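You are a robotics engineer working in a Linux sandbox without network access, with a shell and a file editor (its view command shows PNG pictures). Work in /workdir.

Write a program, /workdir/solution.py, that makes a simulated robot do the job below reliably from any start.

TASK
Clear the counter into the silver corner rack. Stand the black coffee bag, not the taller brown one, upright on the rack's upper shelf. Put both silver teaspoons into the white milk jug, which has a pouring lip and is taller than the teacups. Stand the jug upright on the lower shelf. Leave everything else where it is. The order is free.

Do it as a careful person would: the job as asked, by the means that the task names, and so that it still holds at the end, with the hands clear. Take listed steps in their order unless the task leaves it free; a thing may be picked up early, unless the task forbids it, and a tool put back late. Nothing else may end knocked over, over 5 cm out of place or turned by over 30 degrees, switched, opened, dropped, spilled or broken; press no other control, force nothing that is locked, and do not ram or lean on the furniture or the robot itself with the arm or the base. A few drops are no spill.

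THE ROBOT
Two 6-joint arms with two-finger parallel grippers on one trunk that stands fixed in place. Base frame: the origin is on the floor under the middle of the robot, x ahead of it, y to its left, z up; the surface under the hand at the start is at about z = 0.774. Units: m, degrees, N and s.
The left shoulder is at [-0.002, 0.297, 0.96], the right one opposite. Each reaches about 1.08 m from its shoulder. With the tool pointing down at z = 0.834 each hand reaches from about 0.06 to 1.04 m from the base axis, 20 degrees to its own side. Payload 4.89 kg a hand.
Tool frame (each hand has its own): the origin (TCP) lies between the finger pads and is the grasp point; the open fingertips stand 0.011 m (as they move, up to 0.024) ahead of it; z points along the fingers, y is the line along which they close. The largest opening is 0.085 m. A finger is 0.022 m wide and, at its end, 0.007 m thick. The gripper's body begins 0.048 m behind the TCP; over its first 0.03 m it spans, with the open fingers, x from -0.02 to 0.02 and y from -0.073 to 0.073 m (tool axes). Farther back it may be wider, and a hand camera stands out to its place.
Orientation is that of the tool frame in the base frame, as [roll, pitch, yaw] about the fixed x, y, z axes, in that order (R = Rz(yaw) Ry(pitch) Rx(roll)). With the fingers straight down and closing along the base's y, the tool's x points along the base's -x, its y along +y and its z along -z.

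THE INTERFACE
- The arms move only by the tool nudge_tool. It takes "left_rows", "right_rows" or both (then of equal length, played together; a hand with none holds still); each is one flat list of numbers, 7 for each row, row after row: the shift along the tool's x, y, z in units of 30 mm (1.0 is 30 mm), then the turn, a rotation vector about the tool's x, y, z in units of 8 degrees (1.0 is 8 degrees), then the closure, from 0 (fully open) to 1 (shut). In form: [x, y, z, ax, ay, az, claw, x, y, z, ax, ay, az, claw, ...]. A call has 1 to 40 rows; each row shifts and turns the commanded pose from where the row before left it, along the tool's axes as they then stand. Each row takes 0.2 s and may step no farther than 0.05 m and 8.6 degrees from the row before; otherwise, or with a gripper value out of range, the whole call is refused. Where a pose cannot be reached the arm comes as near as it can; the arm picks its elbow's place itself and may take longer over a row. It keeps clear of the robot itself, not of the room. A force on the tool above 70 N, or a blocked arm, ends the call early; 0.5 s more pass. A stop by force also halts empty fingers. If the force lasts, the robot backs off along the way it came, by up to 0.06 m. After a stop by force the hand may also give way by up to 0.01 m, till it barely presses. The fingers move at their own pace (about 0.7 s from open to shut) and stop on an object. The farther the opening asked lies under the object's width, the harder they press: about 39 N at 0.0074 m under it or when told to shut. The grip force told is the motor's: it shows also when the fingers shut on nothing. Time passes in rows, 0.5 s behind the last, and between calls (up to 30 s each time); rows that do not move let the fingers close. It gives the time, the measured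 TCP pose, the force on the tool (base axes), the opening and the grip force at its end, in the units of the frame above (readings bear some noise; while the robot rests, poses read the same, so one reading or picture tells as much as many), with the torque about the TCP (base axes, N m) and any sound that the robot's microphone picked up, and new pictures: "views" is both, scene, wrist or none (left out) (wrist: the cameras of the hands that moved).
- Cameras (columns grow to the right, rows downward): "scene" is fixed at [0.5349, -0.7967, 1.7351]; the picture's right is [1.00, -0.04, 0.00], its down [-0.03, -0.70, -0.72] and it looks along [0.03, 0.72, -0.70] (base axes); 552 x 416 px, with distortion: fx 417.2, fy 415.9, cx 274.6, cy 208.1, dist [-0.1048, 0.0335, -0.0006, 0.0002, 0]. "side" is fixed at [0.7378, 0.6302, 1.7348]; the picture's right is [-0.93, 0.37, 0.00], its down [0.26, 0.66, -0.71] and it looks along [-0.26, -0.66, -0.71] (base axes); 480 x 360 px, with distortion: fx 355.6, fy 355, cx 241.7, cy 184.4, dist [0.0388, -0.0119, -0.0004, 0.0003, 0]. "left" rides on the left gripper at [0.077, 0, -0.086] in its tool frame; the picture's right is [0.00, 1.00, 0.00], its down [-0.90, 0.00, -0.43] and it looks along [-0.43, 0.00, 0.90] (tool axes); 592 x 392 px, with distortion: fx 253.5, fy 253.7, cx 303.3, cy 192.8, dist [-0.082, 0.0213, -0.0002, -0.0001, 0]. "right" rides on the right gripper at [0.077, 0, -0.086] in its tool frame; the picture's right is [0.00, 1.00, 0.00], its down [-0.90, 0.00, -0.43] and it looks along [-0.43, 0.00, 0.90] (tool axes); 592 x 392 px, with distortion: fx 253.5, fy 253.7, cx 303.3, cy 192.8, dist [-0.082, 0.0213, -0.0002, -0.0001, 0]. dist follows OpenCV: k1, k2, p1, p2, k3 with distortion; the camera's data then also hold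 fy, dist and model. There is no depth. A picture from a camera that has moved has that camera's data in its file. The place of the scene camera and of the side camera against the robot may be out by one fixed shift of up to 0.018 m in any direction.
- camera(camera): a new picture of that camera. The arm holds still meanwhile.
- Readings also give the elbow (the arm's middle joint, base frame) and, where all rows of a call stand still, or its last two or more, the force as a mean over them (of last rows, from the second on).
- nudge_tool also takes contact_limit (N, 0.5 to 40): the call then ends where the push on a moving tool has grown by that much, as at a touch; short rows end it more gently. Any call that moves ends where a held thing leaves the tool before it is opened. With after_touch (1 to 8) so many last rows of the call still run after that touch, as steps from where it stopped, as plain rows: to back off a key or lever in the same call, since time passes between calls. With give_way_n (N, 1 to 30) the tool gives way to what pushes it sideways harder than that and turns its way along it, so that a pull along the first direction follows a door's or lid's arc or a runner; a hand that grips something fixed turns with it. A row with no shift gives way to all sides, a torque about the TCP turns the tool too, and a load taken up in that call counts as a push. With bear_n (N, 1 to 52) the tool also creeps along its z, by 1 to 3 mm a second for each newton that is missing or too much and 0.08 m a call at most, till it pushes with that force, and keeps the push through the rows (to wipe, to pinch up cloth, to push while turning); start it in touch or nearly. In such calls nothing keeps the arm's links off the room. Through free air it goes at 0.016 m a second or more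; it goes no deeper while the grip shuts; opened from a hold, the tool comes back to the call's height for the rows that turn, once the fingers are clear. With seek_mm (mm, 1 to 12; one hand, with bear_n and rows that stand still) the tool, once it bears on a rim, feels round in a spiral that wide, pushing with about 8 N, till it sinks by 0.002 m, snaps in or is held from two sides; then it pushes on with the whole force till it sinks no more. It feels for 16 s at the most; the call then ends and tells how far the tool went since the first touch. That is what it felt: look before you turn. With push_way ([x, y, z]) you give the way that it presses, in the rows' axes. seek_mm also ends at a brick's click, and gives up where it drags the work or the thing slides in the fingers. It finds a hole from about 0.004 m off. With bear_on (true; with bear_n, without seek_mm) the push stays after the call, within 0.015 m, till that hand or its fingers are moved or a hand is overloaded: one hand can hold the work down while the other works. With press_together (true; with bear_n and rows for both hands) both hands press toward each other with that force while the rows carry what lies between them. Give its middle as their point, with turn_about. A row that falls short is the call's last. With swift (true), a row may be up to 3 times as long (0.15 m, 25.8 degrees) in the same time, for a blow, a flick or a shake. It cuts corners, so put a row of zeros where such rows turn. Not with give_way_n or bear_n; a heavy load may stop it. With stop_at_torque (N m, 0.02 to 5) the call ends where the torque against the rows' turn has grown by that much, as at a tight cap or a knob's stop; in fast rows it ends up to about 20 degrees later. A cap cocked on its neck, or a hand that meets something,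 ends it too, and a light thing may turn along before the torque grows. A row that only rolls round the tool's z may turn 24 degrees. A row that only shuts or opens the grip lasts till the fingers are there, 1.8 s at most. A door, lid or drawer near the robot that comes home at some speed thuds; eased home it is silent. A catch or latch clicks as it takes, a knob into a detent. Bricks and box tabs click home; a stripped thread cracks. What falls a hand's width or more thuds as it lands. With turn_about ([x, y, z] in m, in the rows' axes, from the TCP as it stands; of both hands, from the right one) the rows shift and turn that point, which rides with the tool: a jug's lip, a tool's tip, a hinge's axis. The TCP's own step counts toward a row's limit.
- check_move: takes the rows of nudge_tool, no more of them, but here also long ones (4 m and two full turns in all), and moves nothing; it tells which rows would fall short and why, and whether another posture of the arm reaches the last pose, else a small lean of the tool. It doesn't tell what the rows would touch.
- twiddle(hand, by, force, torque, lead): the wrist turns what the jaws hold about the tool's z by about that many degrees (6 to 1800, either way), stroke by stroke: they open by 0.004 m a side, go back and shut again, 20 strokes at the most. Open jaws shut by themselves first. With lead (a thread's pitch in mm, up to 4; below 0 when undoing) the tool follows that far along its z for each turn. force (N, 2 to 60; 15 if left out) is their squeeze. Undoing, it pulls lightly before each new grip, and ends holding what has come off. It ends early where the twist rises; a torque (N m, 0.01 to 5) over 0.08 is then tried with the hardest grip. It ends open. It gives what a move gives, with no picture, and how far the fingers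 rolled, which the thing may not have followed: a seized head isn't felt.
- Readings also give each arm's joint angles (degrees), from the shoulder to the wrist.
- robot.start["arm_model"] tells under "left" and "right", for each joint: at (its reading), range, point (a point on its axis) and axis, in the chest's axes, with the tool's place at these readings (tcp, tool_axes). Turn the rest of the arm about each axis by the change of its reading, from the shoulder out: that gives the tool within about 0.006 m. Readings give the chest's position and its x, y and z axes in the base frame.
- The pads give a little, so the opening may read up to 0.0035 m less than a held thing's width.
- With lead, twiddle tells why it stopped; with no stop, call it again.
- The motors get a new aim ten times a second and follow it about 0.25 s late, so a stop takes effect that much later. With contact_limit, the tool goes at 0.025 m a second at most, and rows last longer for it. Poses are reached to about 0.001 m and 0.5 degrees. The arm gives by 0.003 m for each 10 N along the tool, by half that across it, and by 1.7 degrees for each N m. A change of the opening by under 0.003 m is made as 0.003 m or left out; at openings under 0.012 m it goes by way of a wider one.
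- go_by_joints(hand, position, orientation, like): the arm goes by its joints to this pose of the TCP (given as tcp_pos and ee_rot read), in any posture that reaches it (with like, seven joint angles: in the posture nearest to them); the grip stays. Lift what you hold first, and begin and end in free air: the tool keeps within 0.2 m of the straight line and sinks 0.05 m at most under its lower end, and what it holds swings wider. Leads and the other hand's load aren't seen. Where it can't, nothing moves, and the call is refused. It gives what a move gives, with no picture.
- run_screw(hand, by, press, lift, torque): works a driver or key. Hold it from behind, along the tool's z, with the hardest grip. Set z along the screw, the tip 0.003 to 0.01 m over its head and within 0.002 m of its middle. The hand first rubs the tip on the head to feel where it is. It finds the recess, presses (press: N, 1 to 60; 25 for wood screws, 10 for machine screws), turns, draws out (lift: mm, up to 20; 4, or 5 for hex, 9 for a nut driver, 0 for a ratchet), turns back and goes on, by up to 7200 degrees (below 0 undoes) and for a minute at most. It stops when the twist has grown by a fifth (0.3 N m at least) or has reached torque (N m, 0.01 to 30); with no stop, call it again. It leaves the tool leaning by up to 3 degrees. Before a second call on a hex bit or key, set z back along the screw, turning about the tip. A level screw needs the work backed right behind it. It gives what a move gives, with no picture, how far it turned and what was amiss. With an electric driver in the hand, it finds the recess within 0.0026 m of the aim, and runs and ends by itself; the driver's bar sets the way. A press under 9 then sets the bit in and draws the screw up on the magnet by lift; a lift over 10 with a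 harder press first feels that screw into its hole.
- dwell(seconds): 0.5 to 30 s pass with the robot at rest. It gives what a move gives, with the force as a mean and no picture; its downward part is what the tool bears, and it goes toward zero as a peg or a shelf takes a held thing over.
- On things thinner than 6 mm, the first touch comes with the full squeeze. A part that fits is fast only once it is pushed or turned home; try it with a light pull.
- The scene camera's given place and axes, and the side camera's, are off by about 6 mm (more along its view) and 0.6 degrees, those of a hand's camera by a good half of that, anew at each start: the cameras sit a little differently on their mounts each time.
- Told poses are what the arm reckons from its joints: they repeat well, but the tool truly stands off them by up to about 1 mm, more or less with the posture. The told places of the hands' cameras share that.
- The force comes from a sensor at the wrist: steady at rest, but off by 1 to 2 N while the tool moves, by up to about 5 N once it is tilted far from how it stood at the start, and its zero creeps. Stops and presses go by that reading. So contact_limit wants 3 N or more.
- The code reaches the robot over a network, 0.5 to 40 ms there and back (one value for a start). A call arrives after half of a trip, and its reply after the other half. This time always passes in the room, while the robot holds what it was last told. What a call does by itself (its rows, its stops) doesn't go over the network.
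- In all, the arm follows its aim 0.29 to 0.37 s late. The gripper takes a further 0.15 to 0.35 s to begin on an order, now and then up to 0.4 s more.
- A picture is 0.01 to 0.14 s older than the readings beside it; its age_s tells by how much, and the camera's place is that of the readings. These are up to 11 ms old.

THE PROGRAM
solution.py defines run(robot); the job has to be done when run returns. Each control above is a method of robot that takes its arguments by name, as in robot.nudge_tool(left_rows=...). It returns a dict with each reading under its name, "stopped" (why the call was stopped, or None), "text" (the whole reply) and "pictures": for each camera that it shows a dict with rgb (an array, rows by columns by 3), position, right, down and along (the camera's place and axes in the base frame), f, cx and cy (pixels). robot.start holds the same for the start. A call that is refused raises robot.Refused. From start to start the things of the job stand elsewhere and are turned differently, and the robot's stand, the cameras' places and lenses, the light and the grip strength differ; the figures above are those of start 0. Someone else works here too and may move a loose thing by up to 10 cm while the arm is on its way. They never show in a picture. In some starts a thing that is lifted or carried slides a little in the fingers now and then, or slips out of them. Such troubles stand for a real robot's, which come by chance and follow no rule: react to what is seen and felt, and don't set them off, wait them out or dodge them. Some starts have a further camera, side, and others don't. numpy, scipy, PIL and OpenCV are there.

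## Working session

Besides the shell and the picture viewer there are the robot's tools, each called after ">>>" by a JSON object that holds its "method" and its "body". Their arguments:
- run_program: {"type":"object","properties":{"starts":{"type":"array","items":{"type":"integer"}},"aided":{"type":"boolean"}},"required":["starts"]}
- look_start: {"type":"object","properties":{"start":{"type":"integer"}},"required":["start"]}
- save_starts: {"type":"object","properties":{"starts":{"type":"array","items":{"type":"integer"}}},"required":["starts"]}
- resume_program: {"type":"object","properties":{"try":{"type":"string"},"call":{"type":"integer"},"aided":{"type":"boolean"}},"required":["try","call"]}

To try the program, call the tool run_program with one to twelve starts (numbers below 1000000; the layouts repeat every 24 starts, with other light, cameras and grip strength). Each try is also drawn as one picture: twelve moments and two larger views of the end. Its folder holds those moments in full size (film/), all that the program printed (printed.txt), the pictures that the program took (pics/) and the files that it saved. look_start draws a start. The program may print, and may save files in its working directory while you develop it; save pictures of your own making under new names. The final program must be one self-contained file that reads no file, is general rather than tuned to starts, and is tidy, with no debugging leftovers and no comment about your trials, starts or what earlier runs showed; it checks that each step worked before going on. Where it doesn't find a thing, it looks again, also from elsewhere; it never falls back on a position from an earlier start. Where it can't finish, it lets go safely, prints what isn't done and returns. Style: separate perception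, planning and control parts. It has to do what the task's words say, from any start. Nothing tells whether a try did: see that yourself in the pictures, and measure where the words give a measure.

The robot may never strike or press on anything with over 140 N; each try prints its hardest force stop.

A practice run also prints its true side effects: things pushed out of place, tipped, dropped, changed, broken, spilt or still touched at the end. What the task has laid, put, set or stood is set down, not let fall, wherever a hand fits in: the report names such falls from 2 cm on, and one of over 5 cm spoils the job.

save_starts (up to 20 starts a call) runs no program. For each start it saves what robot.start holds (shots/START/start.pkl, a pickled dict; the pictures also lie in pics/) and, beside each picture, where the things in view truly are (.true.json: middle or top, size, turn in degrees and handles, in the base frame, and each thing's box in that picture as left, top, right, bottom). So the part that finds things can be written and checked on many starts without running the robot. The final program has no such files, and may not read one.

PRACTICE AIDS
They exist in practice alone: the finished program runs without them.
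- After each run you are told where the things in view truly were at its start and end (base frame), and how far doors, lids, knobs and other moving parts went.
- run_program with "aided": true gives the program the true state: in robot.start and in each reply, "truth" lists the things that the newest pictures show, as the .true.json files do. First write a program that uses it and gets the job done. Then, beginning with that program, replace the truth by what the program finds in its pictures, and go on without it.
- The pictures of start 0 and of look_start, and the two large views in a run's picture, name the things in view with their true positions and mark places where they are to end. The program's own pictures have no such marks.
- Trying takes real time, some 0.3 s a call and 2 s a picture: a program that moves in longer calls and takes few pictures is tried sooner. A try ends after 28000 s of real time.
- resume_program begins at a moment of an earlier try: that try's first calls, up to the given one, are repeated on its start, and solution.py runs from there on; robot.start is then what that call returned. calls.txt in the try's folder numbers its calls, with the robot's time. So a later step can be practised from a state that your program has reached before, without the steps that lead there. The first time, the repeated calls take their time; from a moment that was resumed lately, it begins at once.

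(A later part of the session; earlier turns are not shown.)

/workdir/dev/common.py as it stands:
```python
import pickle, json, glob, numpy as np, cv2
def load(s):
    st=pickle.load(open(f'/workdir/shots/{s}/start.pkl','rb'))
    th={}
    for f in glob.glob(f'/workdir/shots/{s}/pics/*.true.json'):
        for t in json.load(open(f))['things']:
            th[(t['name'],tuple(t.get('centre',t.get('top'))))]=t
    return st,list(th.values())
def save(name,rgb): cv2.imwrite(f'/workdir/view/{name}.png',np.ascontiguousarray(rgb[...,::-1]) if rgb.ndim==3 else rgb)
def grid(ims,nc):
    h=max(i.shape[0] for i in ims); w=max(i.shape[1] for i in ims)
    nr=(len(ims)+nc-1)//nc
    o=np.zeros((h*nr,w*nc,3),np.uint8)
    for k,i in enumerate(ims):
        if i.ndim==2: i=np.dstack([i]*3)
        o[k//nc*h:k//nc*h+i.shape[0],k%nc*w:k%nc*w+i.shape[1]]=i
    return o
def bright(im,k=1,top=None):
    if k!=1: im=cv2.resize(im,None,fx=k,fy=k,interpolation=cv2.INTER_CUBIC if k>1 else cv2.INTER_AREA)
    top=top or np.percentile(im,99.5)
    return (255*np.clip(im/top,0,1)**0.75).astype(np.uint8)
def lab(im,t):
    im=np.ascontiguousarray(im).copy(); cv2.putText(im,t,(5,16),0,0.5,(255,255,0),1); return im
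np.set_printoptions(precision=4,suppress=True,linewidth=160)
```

```bash
cd /workdir; cat runs/040_start164/printed.txt; cat runs/040_start164/calls.txt | awk '{print}' | cut -c1-160 | sed -n 1,220p; cat dev/rp.py; cat dev/t41.py
```

```text
black coffee bag: it has slid in the fingers
Done: the black coffee bag on the upper shelf.
teaspoon: it is not where it was expected
teaspoon: the fingers did not get it by its edges
teaspoon: it has slid in the fingers
teaspoon: it is not where it was expected
teaspoon: it has slid in the fingers
teaspoon: it has turned over in the fingers
teaspoon: there is no way to its place
teaspoon: there is no way to its place
teaspoon: there is no way to its place
teaspoon: there is no way to its place
teaspoon: there is no way to its place
teaspoon: there is no way to its place
teaspoon: there is no way to its place
Not done: the first teaspoon in the jug (there is no way to its place).
teaspoon: neither hand can get at it
teaspoon: neither hand can get at it
teaspoon: neither hand can get at it
teaspoon: neither hand can get at it
teaspoon: neither hand can get at it
teaspoon: neither hand can get at it
teaspoon: neither hand can get at it
Not done: the second teaspoon in the jug (neither hand can get at it).
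Not done: the jug on the lower shelf (it took too many tries).
1 0.0 s camera
2 0.1 s camera
3 4.0 s nudge_tool
4 6.6 s nudge_tool
5 7.9 s nudge_tool
6 7.9 s camera
7 11.4 s nudge_tool
8 11.4 s camera
9 13.9 s nudge_tool
10 13.9 s camera
11 16.2 s nudge_tool
12 16.2 s camera
13 19.5 s nudge_tool
14 19.5 s camera
15 22.8 s nudge_tool
16 24.0 s nudge_tool
17 24.1 s camera
18 27.5 s nudge_tool
19 27.6 s camera
20 30.0 s nudge_tool
21 30.1 s camera
22 32.3 s nudge_tool
23 32.4 s camera
24 35.6 s nudge_tool
25 35.7 s camera
26 39.0 s nudge_tool
27 76.6 s nudge_tool
28 77.7 s nudge_tool
29 77.7 s camera
30 79.0 s nudge_tool
31 84.4 s nudge_tool
32 85.2 s nudge_tool
33 85.3 s camera
34 87.4 s nudge_tool
35 87.4 s camera
36 89.7 s nudge_tool
37 89.7 s camera
38 91.8 s nudge_tool
39 91.9 s camera
40 94.0 s nudge_tool
41 95.0 s dwell
42 103.7 s nudge_tool
43 104.6 s nudge_tool
44 108.0 s nudge_tool
45 109.0 s dwell
46 116.3 s nudge_tool
47 117.3 s dwell
48 117.4 s camera
49 118.5 s dwell
50 120.2 s dwell
51 129.0 s nudge_tool
52 136.9 s nudge_tool
53 137.9 s dwell
54 137.9 s camera
55 139.5 s nudge_tool
56 143.2 s nudge_tool
57 148.1 s nudge_tool
58 149.1 s dwell
59 151.0 s nudge_tool
60 151.8 s nudge_tool
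61 151.9 s camera
62 154.2 s nudge_tool
63 154.2 s camera
64 156.9 s nudge_tool
65 157.0 s camera
66 164.1 s nudge_tool
67 165.0 s nudge_tool
68 167.0 s nudge_tool
69 172.7 s nudge_tool
70 172.7 s camera
71 174.7 s nudge_tool
72 174.8 s camera
73 177.0 s nudge_tool
74 177.0 s camera
75 180.3 s nudge_tool
76 182.9 s nudge_tool
77 185.2 s nudge_tool
78 185.2 s camera
79 189.2 s nudge_tool
80 189.2 s camera
81 196.3 s nudge_tool
82 197.1 s nudge_tool
83 197.2 s camera
84 206.3 s nudge_tool
85 207.2 s nudge_tool
86 209.3 s nudge_tool
87 212.7 s nudge_tool
88 212.8 s camera
89 214.8 s nudge_tool
90 214.8 s camera
91 216.8 s nudge_tool
92 216.8 s camera
93 219.0 s nudge_tool
94 219.1 s camera
95 222.2 s nudge_tool
96 223.1 s nudge_tool
97 224.7 s nudge_tool
98 226.4 s nudge_tool
99 230.8 s nudge_tool
100 233.4 s nudge_tool
101 235.7 s nudge_tool
102 235.7 s camera
103 240.5 s nudge_tool
104 240.5 s camera
105 244.2 s nudge_tool
106 244.3 s camera
107 248.0 s nudge_tool
108 253.4 s nudge_tool
109 253.5 s camera
110 255.5 s nudge_tool
111 255.5 s camera
112 257.7 s nudge_tool
113 257.8 s camera
114 260.0 s nudge_tool
115 260.0 s camera
116 263.1 s nudge_tool
117 264.0 s nudge_tool
118 265.8 s nudge_tool
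119 271.2 s nudge_tool
120 274.8 s nudge_tool
121 279.5 s nudge_tool
122 279.5 s camera
123 279.6 s camera
124 282.6 s nudge_tool
125 282.6 s camera
126 282.7 s camera
127 284.4 s nudge_tool
128 287.5 s nudge_tool
129 292.5 s nudge_tool
130 294.3 s nudge_tool
131 298.8 s nudge_tool
132 298.8 s camera
133 298.9 s camera
134 301.1 s nudge_tool
135 301.1 s camera
136 303.5 s nudge_tool
137 305.6 s nudge_tool
138 305.6 s camera
139 309.2 s nudge_tool
140 309.2 s camera
141 315.6 s nudge_tool
142 317.9 s nudge_tool
143 322.4 s nudge_tool
144 322.4 s camera
145 324.4 s nudge_tool
146 324.4 s camera
147 326.6 s nudge_tool
148 326.7 s camera
149 328.7 s nudge_tool
150 328.7 s camera
151 331.7 s nudge_tool
152 332.6 s nudge_tool
153 334.4 s nudge_tool
154 339.5 s nudge_tool
155 343.1 s nudge_tool
156 349.8 s nudge_tool
157 350.2 s camera
158 350.3 s camera
159 350.3 s camera
160 354.2 s nudge_tool
161 360.1 s nudge_tool
162 368.9 s nudge_tool
163 373.9 s nudge_tool
164 375.6 s nudge_tool
165 380.0 s nudge_tool
166 385.9 s nudge_tool
167 387.9 s nudge_tool
168 388.0 s camera
169 390.4 s nudge_tool
170 390.4 s camera
171 395.6 s nudge_tool
172 395.7 s camera
173 402.0 s nudge_tool
174 402.1 s camera
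175 407.2 s nudge_tool
176 407.3 s camera
177 412.5 s nudge_tool
178 412.5 s camera
179 415.1 s camera
180 420.2 s nudge_tool
181 420.3 s camera
182 425.5 s nudge_tool
183 425.5 s camera
184 428.0 s camera
185 433.2 s nudge_tool
186 433.2 s camera
187 438.4 s nudge_tool
188 438.4 s camera
189 440.8 s camera
190 446.0 s nudge_tool
191 446.0 s camera
192 451.2 s nudge_tool
193 451.2 s camera
194 453.7 s camera
195 458.9 s nudge_tool
196 458.9 s camera
197 464.1 s nudge_tool
198 464.2 s camera
199 466.6 s camera
200 471.8 s nudge_tool
201 471.8 s camera
202 477.0 s nudge_tool
203 477.0 s camera
204 482.4 s nudge_tool
205 482.4 s camera
206 486.6 s nudge_tool
207 486.7 s camera
208 491.7 s nudge_tool
209 491.7 s camera
210 495.6 s nudge_tool
211 495.6 s camera
212 499.2 s nudge_tool
213 499.2 s camera
214 504.9 s nudge_tool
215 504.9 s camera
216 534.9 s camera
217 535.1 s camera
218 539.9 s nudge_tool
219 539.9 s camera
220 547.5 s nudge_tool
"""replay helpers: workplace(run) rebuilds the Workplace from a run's log on a kinematic stand-in robot"""
import os,sys,time,resource
from dv import *
import lib
class Fake:
    class Refused(Exception): pass
    def __init__(s,n):
        s.start,s.th=load(n if n<40 else n%24); s.r=dict(s.start); s.r['stopped']=None
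        s.K={h:Kinematics(h,s.start['arm_model'][h],shift(*s.start['chest position'])) for h in HANDS}
        s.T={h:make_pose(Rotation.from_euler('xyz',s.start[h+'_ee_rot'],degrees=True).as_matrix(),s.start[h+'_tcp_pos']) for h in HANDS}
    def put(s,h,T,o):
        s.T[h]=T; s.r[h+'_tcp_pos']=T[:3,3].tolist(); s.r[h+'_ee_rot']=Rotation.from_matrix(T[:3,:3]).as_euler('xyz',degrees=True)
        s.r[h+'_joint angles']=np.insert(s.K[h].inverse(T),2,0); s.r[h+'_opening']=o
    def dwell(s,**k): return dict(s.r)
    def nudge_tool(s,**k):
        for h in HANDS:
            for r in np.reshape(k.get(h+'_rows',[]),(-1,7)):
                assert norm(r[:3])*.03<=.05 and norm(r[3:6])*8<=8.6,r
                s.T[h]=s.T[h]@twist(np.r_[r[:3]*.03,r[3:6]*8])
            if h+'_rows' in k: s.put(h,s.T[h],.085*(1-r[6]))
        return dict(s.r)
def goto(W,e):
    for h,(P,q,o) in e['arms'].items(): W.robot.put(h,P,o); W.robot.r[h+'_joint angles']=np.insert(q,2,0)
    for a in W.arms.values(): a.reading=dict(W.robot.r); a.asked_opening=a.opening
def shot(W,i):
    e=W.log[i]; goto(W,e); W.robot.camera=lambda camera:dict(pictures={camera:e['pic']}); return W.eyes.shoot(W.arms[e['cam']])
def view(W,i): return W.eyes.view(shot(W,i))
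def workplace(run,cache=True):
    R=Fake(int(run.split('start')[1])); W=Workplace(R); W.robot=R; W.log=log(run); f=f'/workdir/runs/{run}/wp.pkl'
    if cache and os.path.exists(f):
        W.eyes.mounts,P,cl,W.scene.spots,W.scene.wall=pickle.load(open(f,'rb'))
        T=[p is not None and Thing(s,p) or None for s,p in zip((RACK,BROWN_BAG,BAG,JUG,SPOON,SPOON),P)]
        W.found=Inventory(*T[:4],T[4:]); W.scene.things=W.found.things; W.scene.counter=P[0][2,3]
        W.scene.clutter=DistanceField(np.unpackbits(cl[0],count=np.prod(cl[1])).reshape(cl[1])>0,*cl[2:]); return W
    S=[shot(W,i) for i,e in enumerate(W.log) if e['tag']=='survey']; W.eyes.calibrate(S); cache or mem('calib')
    V=[W.eyes.view(s) for s in S]; cache or mem('views'); F=W.found=take_inventory(V); cache or mem('inv'); V=past(V,F.things,7)
    W.scene=Scene(F.rack.pose[2,3],find_wall(V,F.rack.pose),F.things,*map_clutter(V,F)); c=W.scene.clutter; cache or mem('clutter')
    pickle.dump((W.eyes.mounts,[t and t.pose for t in (F.rack,F.brown_bag,F.bag,F.jug,*F.spoons)],(np.packbits(c.values<=0),c.values.shape,c.origin,c.step),W.scene.spots,W.scene.wall),open(f,'wb'))
    return W
def true_workplace(n):
    R=Fake(n); W=Workplace(R); W.robot=R; W.scene,T=true_scene(R.th); W.found=Inventory(T['rack'],T['brown'],T.get('bag'),T.get('jug'),T['spoons'])
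    for h,a in W.arms.items(): R.put(h,a.kinematics.forward(a.home),.085)
    for a in W.arms.values(): a.reading=dict(R.r)
    return W
def survey_views(run,n=12):
    W=workplace(run); return W,[view(W,i) for i,e in enumerate(W.log[:n]) if e['tag'] in('survey','start') and e['cam'] in HANDS],true_workplace(int(run.split('start')[1]))
exec(open('/workdir/dev/tracing.py').read().split("def _say")[1].split('\n',1)[1].split('class _Robot')[0]); _S={}
SH={'corner rack':RACK,'brown coffee bag':BROWN_BAG,'black coffee bag':BAG,'milk jug':JUG,'teaspoon':SPOON}
def seen(W,*ids):
    """views as Handling.views gives them, and the expected pose"""
    e=W.log[ids[-1]]; _S['truth']=e['truth']; th=Thing(SH[e['what']],e['expect'])
    return unhidden([view(W,i) for i in ids],[Thing(SH[n],p) for n,p in e['things'] if n in SH and not np.allclose(p,th.pose)],th.middle),th.pose
versus=_versus
def handling(run,i):
    """the Handling as it stood at logged picture i"""
    W=workplace('%03d_start%s'%(int(run.split('_')[0]),run.split('_')[1])); e=W.log[i]; goto(W,e); _S['truth']=e['truth']
    W.scene.things=T=[Thing(SH[n],p) for n,p in e['things'] if n in SH]; F=W.found
    F.rack,F.jug=[[t for t in T if t.shape is s][0] for s in (RACK,JUG)]; th=[t for t in T if np.allclose(t.pose,e['expect'])][0]
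    if sum(t.shape is SPOON for t in T)<2: F.jug.shape=FULL_JUG
    np.set_printoptions(precision=3,suppress=True,linewidth=200)
    return W,e,{'b':BagHandling,'m':JugHandling,'t':SpoonHandling}[e['what'][0]](W,th)
from rp import *
G=bag_grips(); print(len(G.poses))
def desc(p): return (int(np.sign(p[0,3])),round(np.degrees(np.arccos(-p[2,2]))),'up' if p[2,0]>0 else 'dn')
for n in range(24):
    W=true_workplace(n)
    h=BagHandling(W,W.found.bag); sp={k:h.space(a) for k,a in W.arms.items()}; R=inv(W.found.rack.pose); L=R@h.thing.pose; goal=h.goal()
    t=plan_transfer(sp,G,on_counter(h.thing.pose),goal); out=''
    if t.cost>4:
        t0=time.time(); p=plan_push(sp,G,on_counter(h.thing.pose),goal); out=f'PUSH {p.cost:.1f} {p.hand} t{time.time()-t0:.0f}'
        if p.hand: T=inv(h.thing.pose)@p.path[4]; out+=f' at {apply(T,(0,0,.024))[:2].round(3)} slant {180-tilt(T):.0f} -> {bearing((R@p.result)[:3,0]):.0f}'
    print(n,L[:2,3].round(2),round(bearing(L[:3,0])),t.hand and t.hand[0],round(t.cost,1),t.hand and desc(G.poses[t.grip]),out)
```

```bash
cd /workdir; cat dev/parts/50_space.py; cat dev/parts/70_control.py; cat dev/tracing.py; cat dev/x9.py
```

```text
# =============================================================================
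# Planning: free space, paths and viewpoints
# =============================================================================

WANTED_ROOM = 0.035


@dataclass
class Scene:
    """What is known of the room."""
    counter: float = ROUGH_COUNTER_HEIGHT
    wall: np.ndarray = None          # a pose on the wall whose x axis points into it
    things: list = field(default_factory=list)
    clutter: DistanceField = None    # to whatever else stands on the counter
    spots: np.ndarray = None         # places with bare counter all round
    leeway: float = 0.0              # how much smaller the clutter is taken to be than it seems

    def without(self, *things):
        return replace(self, things=[thing for thing in self.things if thing not in things])

    def distance(self, points):
        """The distance to the nearest obstacle other than the counter's top."""
        x, y, z = np.moveaxis(points, -1, 0)
        beam = np.maximum(x - 0.17, z - 0.80)
        mast = np.hypot(x + 0.06, y) - 0.07
        result = np.minimum(np.minimum(beam, mast), FAR)
        if self.wall is not None:
            result = np.minimum(result, (self.wall[:3, 3] - points) @ self.wall[:3, 0])
        if self.clutter is not None:
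            low = z < self.counter + 0.2
            result[low] = np.minimum(result[low], self.clutter(points[low]) + self.leeway)
        for thing in self.things:
            result = np.minimum(result, thing.distance(points))
        return result

    def room_below(self, points):
        """How far the counter under the points is from the clutter and from its front edge."""
        below, inward = points * (1, 1, 0) + (self.counter + 0.01) * UP, self.wall[:3, 0]
        return np.minimum(self.clutter(below), below @ inward - (self.spots @ inward).min(initial=1.0) + 0.06)


class Sweep:
    """The room that an arm takes up in some postures."""

    def __init__(self, arm, postures):
        postures = np.reshape(postures, (-1, 6))
        centres, radii = arm.balls(postures[~np.isnan(postures).any(1)], MAX_OPENING)
        sizes = np.ceil(radii / 0.02) * 0.02
        self.trees = {size: KDTree(centres[:, sizes == size].reshape(-1, 3)) for size in np.unique(sizes)}

    def distance(self, points):
        return np.min([tree.query(points, distance_upper_bound=0.3)[0] - size for size, tree in self.trees.items()], axis=0)


@dataclass
class Space:
    """The scene as one arm meets it, with the other arm standing still."""
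    scene: Scene
    arm: Kinematics
    other: Sweep = None
    wary: bool = False    # a load is kept over the counter, and not carried over the clutter

    def replacing(self, thing, *others):
        return replace(self, scene=replace(self.scene, things=[*self.scene.without(thing).things, *others]))

    def room(self, joints, opening, load=None):
        """The least clearance of the arm, and of a load's points (tool frame), for an array of postures."""
        result = np.full(joints.shape[:-1], -1.0)
        valid = ~np.isnan(joints).any(-1)
        postures = joints[valid]
        if len(postures):
            batches = np.array_split(postures, len(postures) // 200 + 1)
            result[valid] = np.concatenate([self._room(batch, opening, load) for batch in batches])
        return result

    def _room(self, joints, opening, load):
        centres, radii = self.arm.balls(joints, opening)
        room = self.scene.distance(centres)
        room = np.where(room < FAR, room - radii, FAR)
        above = centres[..., 2] - self.scene.counter - radii
        above[:, PADS] += 0.02

        def some(which):
            return centres[:, which], radii[which]

        room = np.min([np.minimum(room, above).min(1),
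                       ball_gap(*some(HAND_BODY), *some(LINKS)),
                       ball_gap(*some(CAMERA), *some(WRIST)),
                       ball_gap(*some(slice(LINKS.start)), self.arm.base[None, :3, 3], np.array([0.195]))], axis=0)
        if self.other is not None:
            room = np.minimum(room, (self.other.distance(centres[:, PADS.stop::2]) - radii[PADS.stop::2]).min(1) - 0.06)
        if load is not None:
            points = apply(self.arm.forward(joints), load)
            room = np.minimum(room, np.minimum(self.scene.distance(points), points[..., 2] - self.scene.counter + 0.01).min(1))
            if self.wary:
                room = np.minimum(room, self.scene.room_below(points).min(1) + 0.015)
        return room


def ball_gap(centres, radii, other_centres, other_radii):
    """The least gap between two sets of balls, for an array of such sets."""
    between = centres[..., :, None, :] - other_centres[..., None, :, :]
    return (np.sqrt(np.einsum("...i,...i", between, between)) - radii[:, None] - other_radii).min((-1, -2))


def find_path(start, goal, room, low, high):
    """Waypoints from start to goal that keep clear, or None (two random trees, then shortcuts).

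    The coordinates are scaled to act like metres; room(points) gives the clearance at each.
    """
    ends = np.array([start, goal])
    end_room = room(ends)
    rng = np.random.default_rng(0)

    def free(a, b):
        points = np.linspace(a, b, int(norm(b - a) / 0.012) + 2)
        eased = (end_room - 0.004 + 0.12 * norm(points[:, None] - ends, axis=2)).min(1)
        return bool((room(points) >= np.minimum(eased, WANTED_ROOM)).all())

    def grow(tree, target, reach):
        route = min(tree, key=lambda route: norm(route[-1] - target))
        way = target - route[-1]
        point = route[-1] + way * min(1.0, reach / max(norm(way), 1e-9))
        if not free(route[-1], point):
            return False
        tree.append(route + [point])
        return True

    if end_room.min() <= -1.0:
        return None
    if free(start, goal):
        return [start, goal]
    trees = [[start]], [[goal]]
    for attempt in range(1200):
        one, two = trees[attempt % 2], trees[1 - attempt % 2]
        target = rng.uniform(low, high) if attempt % 4 < 2 else rng.normal(one[rng.integers(len(one))][-1], 0.05)
        if grow(one, np.clip(target, low, high), rng.choice([0.05, 0.12, 0.25])) and grow(two, one[-1][-1], np.inf):
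            break
    else:
        return None
    path = trees[0][-1] + trees[1][-1][-2::-1]
    for _ in range(12):
        for i in range(len(path) - 2, 0, -1):
            if free(path[i - 1], path[i + 1]):
                del path[i]
                continue
            between = path[i - 1] + rng.uniform() * (path[i + 1] - path[i - 1])
            point = path[i] + rng.uniform(0.0, 0.6, len(start)) * (between - path[i])
            if free(path[i - 1], point) and free(point, path[i + 1]):
                path[i] = point
    return path


JOINT_LEVERS = np.radians([0.7, 0.7, 0.5, 0.3, 0.3, 0.12])


def plan_travel(space, start, goal, opening, load=None):
    """Legs of tool poses that take the arm from one posture to another, or None."""
    if np.isnan([start, goal]).any():
        return None
    low = np.maximum(np.minimum(start, goal) - 35, space.arm.limits[:, 0])
    high = np.minimum(np.maximum(start, goal) + 35, space.arm.limits[:, 1])
    path = find_path(start * JOINT_LEVERS, goal * JOINT_LEVERS, lambda points: space.room(points / JOINT_LEVERS, opening, load),
                     low * JOINT_LEVERS, high * JOINT_LEVERS)
    return path and [space.arm.forward(np.linspace(a, b, int(norm(b - a) / 0.01) + 2) / JOINT_LEVERS)
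                     for a, b in zip(path, path[1:])]


def plan_level_carry(space, start, goal, opening, load):
    """Legs of tool poses from start to goal that turn a load about the vertical alone, or None."""
    lever = math.radians(0.2)
    joints = space.arm.inverse(np.array([start, goal]))
    if np.isnan(joints).any():
        return None
    change = goal[:3, :3] @ start[:3, :3].T
    swing = (joints[1] - joints[0]) @ (1, 0, 0, 0, 0, -1) * space.arm.mirror[1, 1]
    yaw = swing + wrap(bearing((change[0, 0] + change[1, 1], change[1, 0] - change[0, 1])) - swing)

    def poses(points):
        result = turn("z", points[:, 3] / lever) @ start
        result[:, :3, 3] = points[:, :3]
        return result

    ends = np.array([np.r_[start[:3, 3], 0.0], np.r_[goal[:3, 3], yaw * lever]])
    path = find_path(*ends, lambda points: space.room(space.arm.inverse(poses(points)), opening, load),
                     ends.min(0) - (0.2, 0.2, 0.0, 0.1), ends.max(0) + (0.2, 0.2, 0.15, 0.1))
    if path is None:
        return None
    legs = [poses(np.linspace(a, b, int(norm(b - a) / 0.01) + 2)) for a, b in zip(path, path[1:])]
    return legs + [glide(legs[-1][-1], goal)]


def aim_camera(target, azimuth, slant, distance, roll):
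    """Tool poses that show the target in the part of the picture that the fingers leave free."""
    back = np.zeros(np.shape(distance) + (4, 4)) + np.eye(4)
    back[..., 2, 3] = -distance
    towards = shift(*target) @ turn("z", azimuth) @ turn("y", 180.0 + slant)
    return towards @ back @ turn("z", roll) @ turn("x", -13.0) @ inv(HAND_CAMERA)


@dataclass
class Sight:
    """What a camera is to see, and from where at best."""
    marks: np.ndarray
    distance: float
    slant: float              # from the vertical
    subjects: tuple = ()      # the things that the marks lie in
    shunned: tuple = ()       # points from whose direction not to look
    screen: Sweep = None      # what will come to stand in the way


def plan_viewpoints(space, joints, opening, sight):
    """(cost, posture) for the best few looks."""
    target = sight.marks.mean(0)
    options = lattice(np.arange(0.0, 360.0, 15.0), np.arange(5.0, 80.0, 12.0), sight.distance * np.array([1.0, 1.25, 1.6]),
                      np.arange(0.0, 360.0, 90.0)).reshape(-1, 4)
    tools = aim_camera(target, *options.T)
    postures = space.arm.inverse(tools)
    keep = space.room(postures, opening) > 0.03
    options, postures, eyes = options[keep], postures[keep], (tools[keep] @ HAND_CAMERA)[:, :3, 3]
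    rays = sight.marks[:, None] + np.linspace(0.05, 0.95, 60)[:, None] * (eyes[:, None, None] - sight.marks[:, None])
    hidden = replace(space.scene.without(*sight.subjects), clutter=None).distance(rays).min(-1) < 0.004
    centres, radii = space.arm.balls(postures, opening)
    hidden |= ball_gap(rays[:, :, ::4], np.zeros(1), centres[:, None, LINKS], radii[LINKS]) < 0.0
    if sight.screen is not None:
        hidden |= sight.screen.distance(rays[:, :, ::4]).min(-1) < 0.0
    cost = (5 * hidden.mean(-1) + np.abs(options[:, 1] - sight.slant) / 25 + 2 * (options[:, 2] / sight.distance - 1)
            + norm((postures - joints) * JOINT_LEVERS, axis=1) + 0.5 * space.arm.strain(postures))
    for point in sight.shunned:
        apart = np.degrees(np.arccos(np.clip(unit(eyes - target) @ unit(point - target), -1, 1)))
        cost += 3 * np.clip(1 - apart / 55, 0, 1)
    return [(cost[i], postures[i]) for i in np.argsort(cost)[:3]]


# =============================================================================
# Control
# =============================================================================

ROW_SHIFT, ROW_TURN, ROWS_PER_CALL = 0.03, 8.0, 40
# The longest shift and turn of one row.
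BRISK, STEADY, SLOW, CAREFUL, CREEP = (0.042, 7.5), (0.022, 5.0), (0.005, 2.0), (0.002, 1.0), (0.001, 1.0)
LIGHT_TOUCH, GENTLE_TOUCH, FIRM_TOUCH = 3.0, 5.0, 10.0


class Trouble(Exception):
    """A step did not work out."""


def pace(leg, speed):
    """One pose for each row along a leg, easing in and out."""
    steps = np.array([gap(a, b) for a, b in zip(leg, leg[1:])])
    progress = np.r_[0.0, np.cumsum((steps / speed).max(1) + 1e-9)]
    ramp = 3.0 if speed[0] > SLOW[0] else 1.0
    for count in itertools.count(1):
        shares = np.minimum(np.minimum(np.arange(count) + 1, count - np.arange(count)) / ramp, 1.0)
        if shares.sum() >= progress[-1]:
            break
    places = np.interp(np.cumsum(shares) / shares.sum() * progress[-1], progress, np.arange(len(leg)))
    firsts = np.minimum(places.astype(int), len(leg) - 2)
    return [leg[i] @ twist(untwist(inv(leg[i]) @ leg[i + 1]) * (place - i)) for i, place in zip(firsts, places)]


class Arm:
    """Moves one arm and reads its sensors."""

    def __init__(self, robot, hand):
        self.robot, self.hand = robot, hand
        self.reading = robot.start
        self.kinematics = Kinematics(hand, robot.start["arm_model"][hand], shift(*robot.start["chest position"]))
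        self.asked_opening = self.opening
        self.home = self.kinematics.inverse(self.own(shift(0.37, -0.57, 1.3) @ TOOL_DOWN))

    def own(self, pose):
        """This arm's counterpart of a pose of the right one."""
        return self.kinematics.mirror @ pose @ self.kinematics.mirror

    @property
    def pose(self):
        axes = Rotation.from_euler("xyz", self.reading[f"{self.hand}_ee_rot"], degrees=True).as_matrix()
        return make_pose(axes, self.reading[f"{self.hand}_tcp_pos"])

    @property
    def joints(self):
        return np.delete(self.reading[f"{self.hand}_joint angles"], 2)

    @property
    def opening(self):
        return min(self.reading[f"{self.hand}_opening"], MAX_OPENING)

    @property
    def squeeze(self):
        return self.reading[f"{self.hand}_grip_force"]

    @property
    def balls(self):
        return self.kinematics.balls(self.joints, self.opening)

    def _play(self, steps, **options):
        """Send tool-frame steps as rows; gives why the robot stopped, or None."""
        closure = 1.0 - self.asked_opening / MAX_OPENING
        rows = [[*(step[:3] / ROW_SHIFT), *(step[3:] / ROW_TURN), closure] for step in steps]
        for first in range(0, len(rows), ROWS_PER_CALL):
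            numbers = [float(value) for row in rows[first:first + ROWS_PER_CALL] for value in row]
            try:
                self.reading = self.robot.nudge_tool(**{f"{self.hand}_rows": numbers}, **options)
            except self.robot.Refused as refusal:
                raise Trouble(f"the {self.hand} arm refused a move: {refusal}") from refusal
            if self.reading["stopped"]:
                return self.reading["stopped"]
        return None

    def _follow(self, legs, speed, touch):
        distance, angle = gap(self.pose, legs[0][0])
        if distance > 0.003 or angle > 1.0:
            legs = [glide(self.pose, legs[0][0]), *legs]
        poses = [self.pose] + [pose for leg in legs for pose in pace(leg, speed)]
        steps = [untwist(inv(a) @ b) for a, b in zip(poses, poses[1:])]
        return self._play(steps, contact_limit=touch) if touch else self._play(steps + [np.zeros(6)])

    def follow(self, legs, speed, guard=None):
        """Follow legs of tool poses to their end. A touch of the guard's force, or any other stop, is trouble."""
        goal = legs[-1][-1]
        stop = self._follow(legs, speed, guard)
        if not stop and 0.002 < gap(self.pose, goal)[0] < 0.04:
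            stop = self._follow([glide(self.pose, goal)], SLOW, guard or FIRM_TOUCH)
        if stop or gap(self.pose, goal)[0] > 0.006:
            raise Trouble(stop or f"the {self.hand} arm fell short")

    def move(self, *poses, guard=FIRM_TOUCH):
        """Go slowly and straight from pose to pose."""
        self.follow([glide_through([self.pose, *poses])], SLOW, guard)

    def feel(self, *poses, speed=CREEP):
        """Go from pose to pose up to a light touch; tells whether there was one."""
        return bool(self._follow([glide_through([self.pose, *poses])], speed, LIGHT_TOUCH))

    def set_opening(self, opening):
        self.asked_opening = float(np.clip(opening, 0.0, MAX_OPENING))
        self._play([np.zeros(6)] * 3)

    def rest(self):
        self.reading = self.robot.dwell(seconds=0.5)



# ---- dev tracing (never in the final program)
import pickle, time, traceback, sys
np.set_printoptions(precision=3, suppress=True, linewidth=220)
_LOG=[]; _T=open('trace.txt','w',buffering=1); _S=dict(truth=None,time=0,t0=time.time(),stack=[])
def _say(*a): print(f"{_S['time']:.0f}s/{time.time()-_S['t0']:.0f}",*a,file=_T)
def _true_pose(t):
    if 'size' not in t:
        c=np.array(t['corners']); k=max(range(4),key=lambda k:(norm((c[k]-c[k-1])[:2])>.108)*10+c[k,2]+c[k-1,2])
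        return shift(*t['centre'])@turn('z',bearing((c[k]+c[k-1])/2-c.mean(0))-90)@shift(z=-.116)
    P=shift(*t['centre'])@turn('z',t['yaw'])@shift(z=-t['size'][2]/2)
    return P@shift(-.018) if t['name']=='milk jug' else P
def _versus(shape,pose):
    c=[t for t in _S['truth'] or [] if t['name']==shape.name.replace('black ','') and t.get('size',[0]*3)[2]<.25]
    if not c: return ''
    m=apply(pose,(.018,0,.05) if 'jug' in shape.name else shape.middle); t=min(c,key=lambda t:norm(t['centre']-m))
    return f"true-seen {np.round((t['centre']-m)@pose[:3,:3]*1000)} yaw {wrap(bearing(_true_pose(t)[:3,0])-bearing(pose[:3,0])):.0f} tilt {t.get('tilt')}/{tilt(pose):.0f}"+(f" top {t['top_z']-pose[2,3]:.3f}" if 'top_z' in t else '')
class _Robot:
    def __init__(s,r): s.r=r
    def __getattr__(s,n):
        f=getattr(s.r,n)
        if n not in('camera','nudge_tool','dwell'): return f
        def g(**k):
            r=f(**k); _S['time']=r.get('time',_S['time'])
            if n=='camera':
                _S['truth']=(_S['truth'] or [] if _S.get('last')=='camera' else [])+(r.get('truth') or [])
            _S['last']=n
            if n=='nudge_tool' and r['stopped']:
                h='left' if 'left_rows' in k else 'right'; _say('     stop',r['stopped'][:90],r[h+'_ft_force'],r[h+'_opening'])
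            snd=[l for l in r['text'].split('\n') if 'sound' in l or 'heard' in l]
            if snd: _say('     SOUND',snd)
            return r
        return g
def _wrap(owner,name,after):
    f=owner[name] if isinstance(owner,dict) else owner.__dict__[name]
    def g(*a,**k):
        _S['stack'].append(name)
        try: r=f(*a,**k)
        finally: _S['stack'].pop()
        try: after(r,*a)
        except Exception: _say('trace error',traceback.format_exc())
        return r
    if isinstance(owner,dict): owner[name]=g
    else: setattr(owner,name,g)
def _shot(r,eyes,arm):
    _LOG.append(dict(tag='/'.join(_S['stack']),what=_S.get('what'),cam=arm.hand,pic=r.picture,truth=_S['truth'],arms={h:(a.pose,a.joints,a.opening) for h,a in eyes.arms.items()},
        expect=_S['h'].thing.pose if 'h' in _S else None,things=[(t.shape.name,t.pose) for t in _S['h'].place.scene.things] if 'h' in _S else None))
_wrap(Eyes,'shoot',_shot)
_G=globals()
for _n,_sh in(('track_bag',BAG),('track_jug',JUG),('track_spoon',SPOON)):
    _wrap(_G,_n,lambda f,v,p,_n=_n,_sh=_sh:_say(f'   #{len(_LOG)-1} {_n} {f.match:.2f}/{f.seen:.1f} moved {gap(p,f.pose)[0]*1e3:.0f}',_versus(_sh,f.pose)))
for _n,_sh in(('find_bags',BAG),('find_jugs',JUG),('find_spoons',SPOON)):
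    _wrap(_G,_n,lambda F,*a,_n=_n,_sh=_sh:_say(f'   #{len(_LOG)-1} {_n}',[f'{f.match:.2f}/{f.seen:.1f} {f.pose[:3,3]} {bearing(f.pose[:3,0]):.0f}' for f in F]))
_wrap(_G,'find_handle',lambda f,*a:_say(f'   #{len(_LOG)-1} handle {f.match:.2f}/{f.seen:.1f}',_versus(SPOON,f.pose)))
_wrap(_G,'fit_held',lambda f,v,sh,tool,hold,*a:_say(f'   #{len(_LOG)-1} held {f.match:.2f}/{f.seen:.1f}',np.round(untwist(inv(tool)@f.pose@hold)*([1000]*3+[1]*3)),_versus(sh,f.pose)))
_wrap(_G,'plan_transfer',lambda t,*a:_say('  plan',t.hand,round(t.cost,1),'' if t.grip is None else a[1].poses[t.grip][:3,2].round(2)))
_wrap(_G,'plan_push',lambda p,sp,g,src,goal:_say('  push',p.hand,round(p.cost,1),p.hand and (src.poses[0,:2,3],round(bearing(src.poses[0,:3,0])),p.result[:2,3],round(bearing(p.result[:3,0])))))
_wrap(_G,'plan_delivery',lambda d,*a:_say('  delivery',d and (d[0].poses[0][:3,3],round(bearing(d[0].poses[0][:3,0])),len(d[1]))))
_wrap(_G,'find_rack',lambda r,v:_say('  find_rack',len(v),r is not None and (r[:3,3],round(bearing(r[:3,0])-90,1))))
_wrap(_G,'find_wall',lambda w,v,rack:_say('rack',rack[:3,3],round(bearing(rack[:3,0]),1),'wall',round((inv(rack)@w)[0,3],3)))
_wrap(BagHandling,'secure',lambda r,h:_say(f'     grip {h.arm.squeeze} {h.arm.opening*1e3:.0f} Fz',h.arm.reading[h.arm.hand+'_ft_force'][2]))
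_wrap(_G,'stirred',lambda r,*a:_say(f'   #{len(_LOG)-1} stirred {r:.2f}'))
_wrap(Workplace,'post',lambda a,*_:a or _say('  NO POST'))
for _c,_n in[(Workplace,'explore'),(Workplace,'survey')]+[(c,n) for c in(Handling,BagHandling,JugHandling,SpoonHandling) for n in('take','relocate','look_ahead','inspect','confirm_jug','shut') if n in c.__dict__]: _wrap(_c,_n,lambda *a:None)
for _c in(Handling,SpoonHandling): _wrap(_c,'set_down',lambda r,h,pose,way:_say(f'   down dz {(h.arm.pose-pose@h.hold)[2,3]*1e3:.1f} open {h.arm.opening}'))
_hrun=Handling.run
def _run_h(h):
    _S['h']=h; _S['what']=h.thing.shape.name; _say('==',h.thing.shape.name); return _hrun(h)
Handling.run=_run_h
_tinit=Trouble.__init__
def _ti(s,*a): _say('  TROUBLE',str(a[0])[:100],'in','/'.join(_S['stack'])); _tinit(s,*a)
Trouble.__init__=_ti
_run=run
def run(robot):
    try: _run(_Robot(robot)); _say('end')
    except Exception: print(traceback.format_exc()); _say(traceback.format_exc())
    finally:
        for e in _LOG: e['pic']=dict(e['pic'],rgb=cv2.imencode('.png',np.asarray(e['pic']['rgb']))[1])
        pickle.dump(_LOG,open('log.pkl','wb'))

CONDS=list(itertools.product((45,40),(0,5,10),(0,5)))
def _run(robot):
    W=Workplace(robot); W.explore(); B=W.found.bag; h=BagHandling(W,B); D=[]
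    _wrap(_G,'plan_delivery',lambda d,*a:D.append(d)); h.run(); spot,legs=D[-1]
    rng=np.random.default_rng(int(abs(B.pose[0,3])*1e7)); W.park=lambda *a:None; wt=h.watcher
    Handling.post_watcher=lambda s,*a:setattr(s,'watcher',wt)
    for k in [*rng.permutation(len(CONDS)),*rng.permutation(len(CONDS)),*rng.permutation(len(CONDS))][:12]:
        W.eyes.shoot(wt); t=[t for t in _S['truth'] if t['name']=='coffee bag' and 'top_z' in t][0]; yaw=bearing(spot.poses[0][:3,0])
        if t['top_z']-spot.poses[0][2,3]<.22 or gap(shift(*t['centre'][:2]),shift(*spot.poses[0][:2,3]))[0]>.05: print('ended off'); return
        d=wrap(bearing(_true_pose(t)[:3,0])-yaw); err=rng.uniform(-1,1,3)
        B.pose=shift(*t['centre'][:2],spot.poses[0][2,3])@turn('z',yaw+(d if abs(d)<8 else 0)+2*err[2])@shift(.003*err[0],-.018+.003*err[1]); Handling.confirm=lambda s,*a,**k:s.thing.pose
        w,dz,dx=CONDS[k]; g=BagHandling(W,B); _S['h']=g; g.arm,g.choice=h.arm,h.choice; G=g.grips
        T=shift(np.sign(G.poses[h.choice][0,2])*dx/1e3,0,dz/1e3); g.grips=Grips(T@G.poses,T@G.entries,T@G.exits,G.costs,w/1e3,G.opening)
        C=inv(G.poses[h.choice])@g.grips.poses[h.choice]; P=np.concatenate(legs)@C; P=P[len(P)//3:]
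        g.delivery=lambda start:(spot,[P[::-1],P]); g.measure_hold=lambda:_try(lambda:Handling.measure_hold(g))
        _say('== cond',w,dz,dx)
        try: g.take(); g.put()
        except Trouble as e: print('ended',e); return
def _try(f):
    with contextlib.suppress(Trouble): f()
```

```bash
cd /workdir; sed -n '220,$p' runs/040_start164/calls.txt | awk '{printf "%s:%s:%s ", $1,$2,substr($4,1,1)}'; echo; ls runs/040_start164 runs/040_start164/film; ls runs/040_start164/pics | grep png | tail -60 | tr '\n' ' '; cat dev/ps.py; cat dev/ed.py
```

```text
220:547.5:n 221:551.2:n 
runs/040_start164:
calls.txt
film
film.png
pics
printed.txt
solution.py

runs/040_start164/film:
00_0s.png
01_19s.png
02_84s.png
03_104s.png
04_137s.png
05_167s.png
06_219s.png
07_258s.png
08_309s.png
09_369s.png
10_464s.png
11_551s.png
095_left.png 098_left.png 101_right.png 107_left.png 109_left.png 111_left.png 114_left.png 123_left.png 125_left.png 128_left.png 131_left.png 133_left.png 136_left.png 138_left.png 146_left.png 147_right.png 149_left.png 150_right.png 157_left.png 158_right.png 160_right.png 163_left.png 166_right.png 170_right.png 172_right.png 175_right.png 177_right.png 185_left.png 186_right.png 187_left.png 197_right.png 200_left.png 202_left.png 204_right.png 206_left.png 209_left.png 210_right.png 212_left.png 214_left.png 215_right.png 217_left.png 220_left.png 221_right.png 223_left.png 225_left.png 226_right.png 228_left.png 231_left.png 232_right.png 234_left.png 236_left.png 238_right.png 240_right.png 243_left.png 245_left.png 247_right.png 249_right.png 250_left.png 252_right.png 254_right.png """ps.py run glob [-k] : sheet from a run's pics folder; env CROP=x0,y0,x1,y1 K= C= G=gamma I=indices"""
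import sys,os
from common import *
n,s=sys.argv[1].split('_'); F=sorted(glob.glob(f'/workdir/runs/{int(n):03d}_start{s}/pics/*{sys.argv[2]}.png')); E=os.environ
if 'I' in E: F=[F[int(i)] for i in E['I'].split(',')]
ims=[]
for f in F:
    im=cv2.imread(f)[...,::-1]
    if 'CROP' in E: x0,y0,x1,y1=map(int,E['CROP'].split(',')); im=im[y0:y1,x0:x1]
    ims.append(lab(bright(np.ascontiguousarray(im),float(E.get('K',1)),float(E['TOP']) if 'TOP' in E else None),os.path.basename(f)[:-4]))
save('sheet',grid(ims,int(E.get('C',3))))
def sub(f,a,b,c=1):
    p=f if '/' in f else '/workdir/dev/parts/'+f.removesuffix('.py')+'.py'
    s=open(p).read(); assert a in s,(f,a); open(p,'w').write(s.replace(a,b,c))
def between(f,a,b,new):
    """replace from the start of a up to (not including) b; b=None: to the end"""
    p=f if '/' in f else '/workdir/dev/parts/'+f.removesuffix('.py')+'.py'
    s=open(p).read(); i=s.index(a); j=len(s) if b is None else s.index(b,i+len(a)); open(p,'w').write(s[:i]+new+s[j:])
```

```bash
cd /workdir/dev; export OMP_NUM_THREADS=1; python - <<'E'
from common import *
names='157_left 158_right 160_right 166_right 170_right 177_right 185_left 186_right 187_left 197_right 200_left 204_right'.split()
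ims=[lab(bright(cv2.imread(f'/workdir/runs/040_start164/pics/{n}.png')[...,::-1].copy(),1,None),n) for n in names]
save('sheet',grid(ims,3))
E
```

```text
(no output)
```

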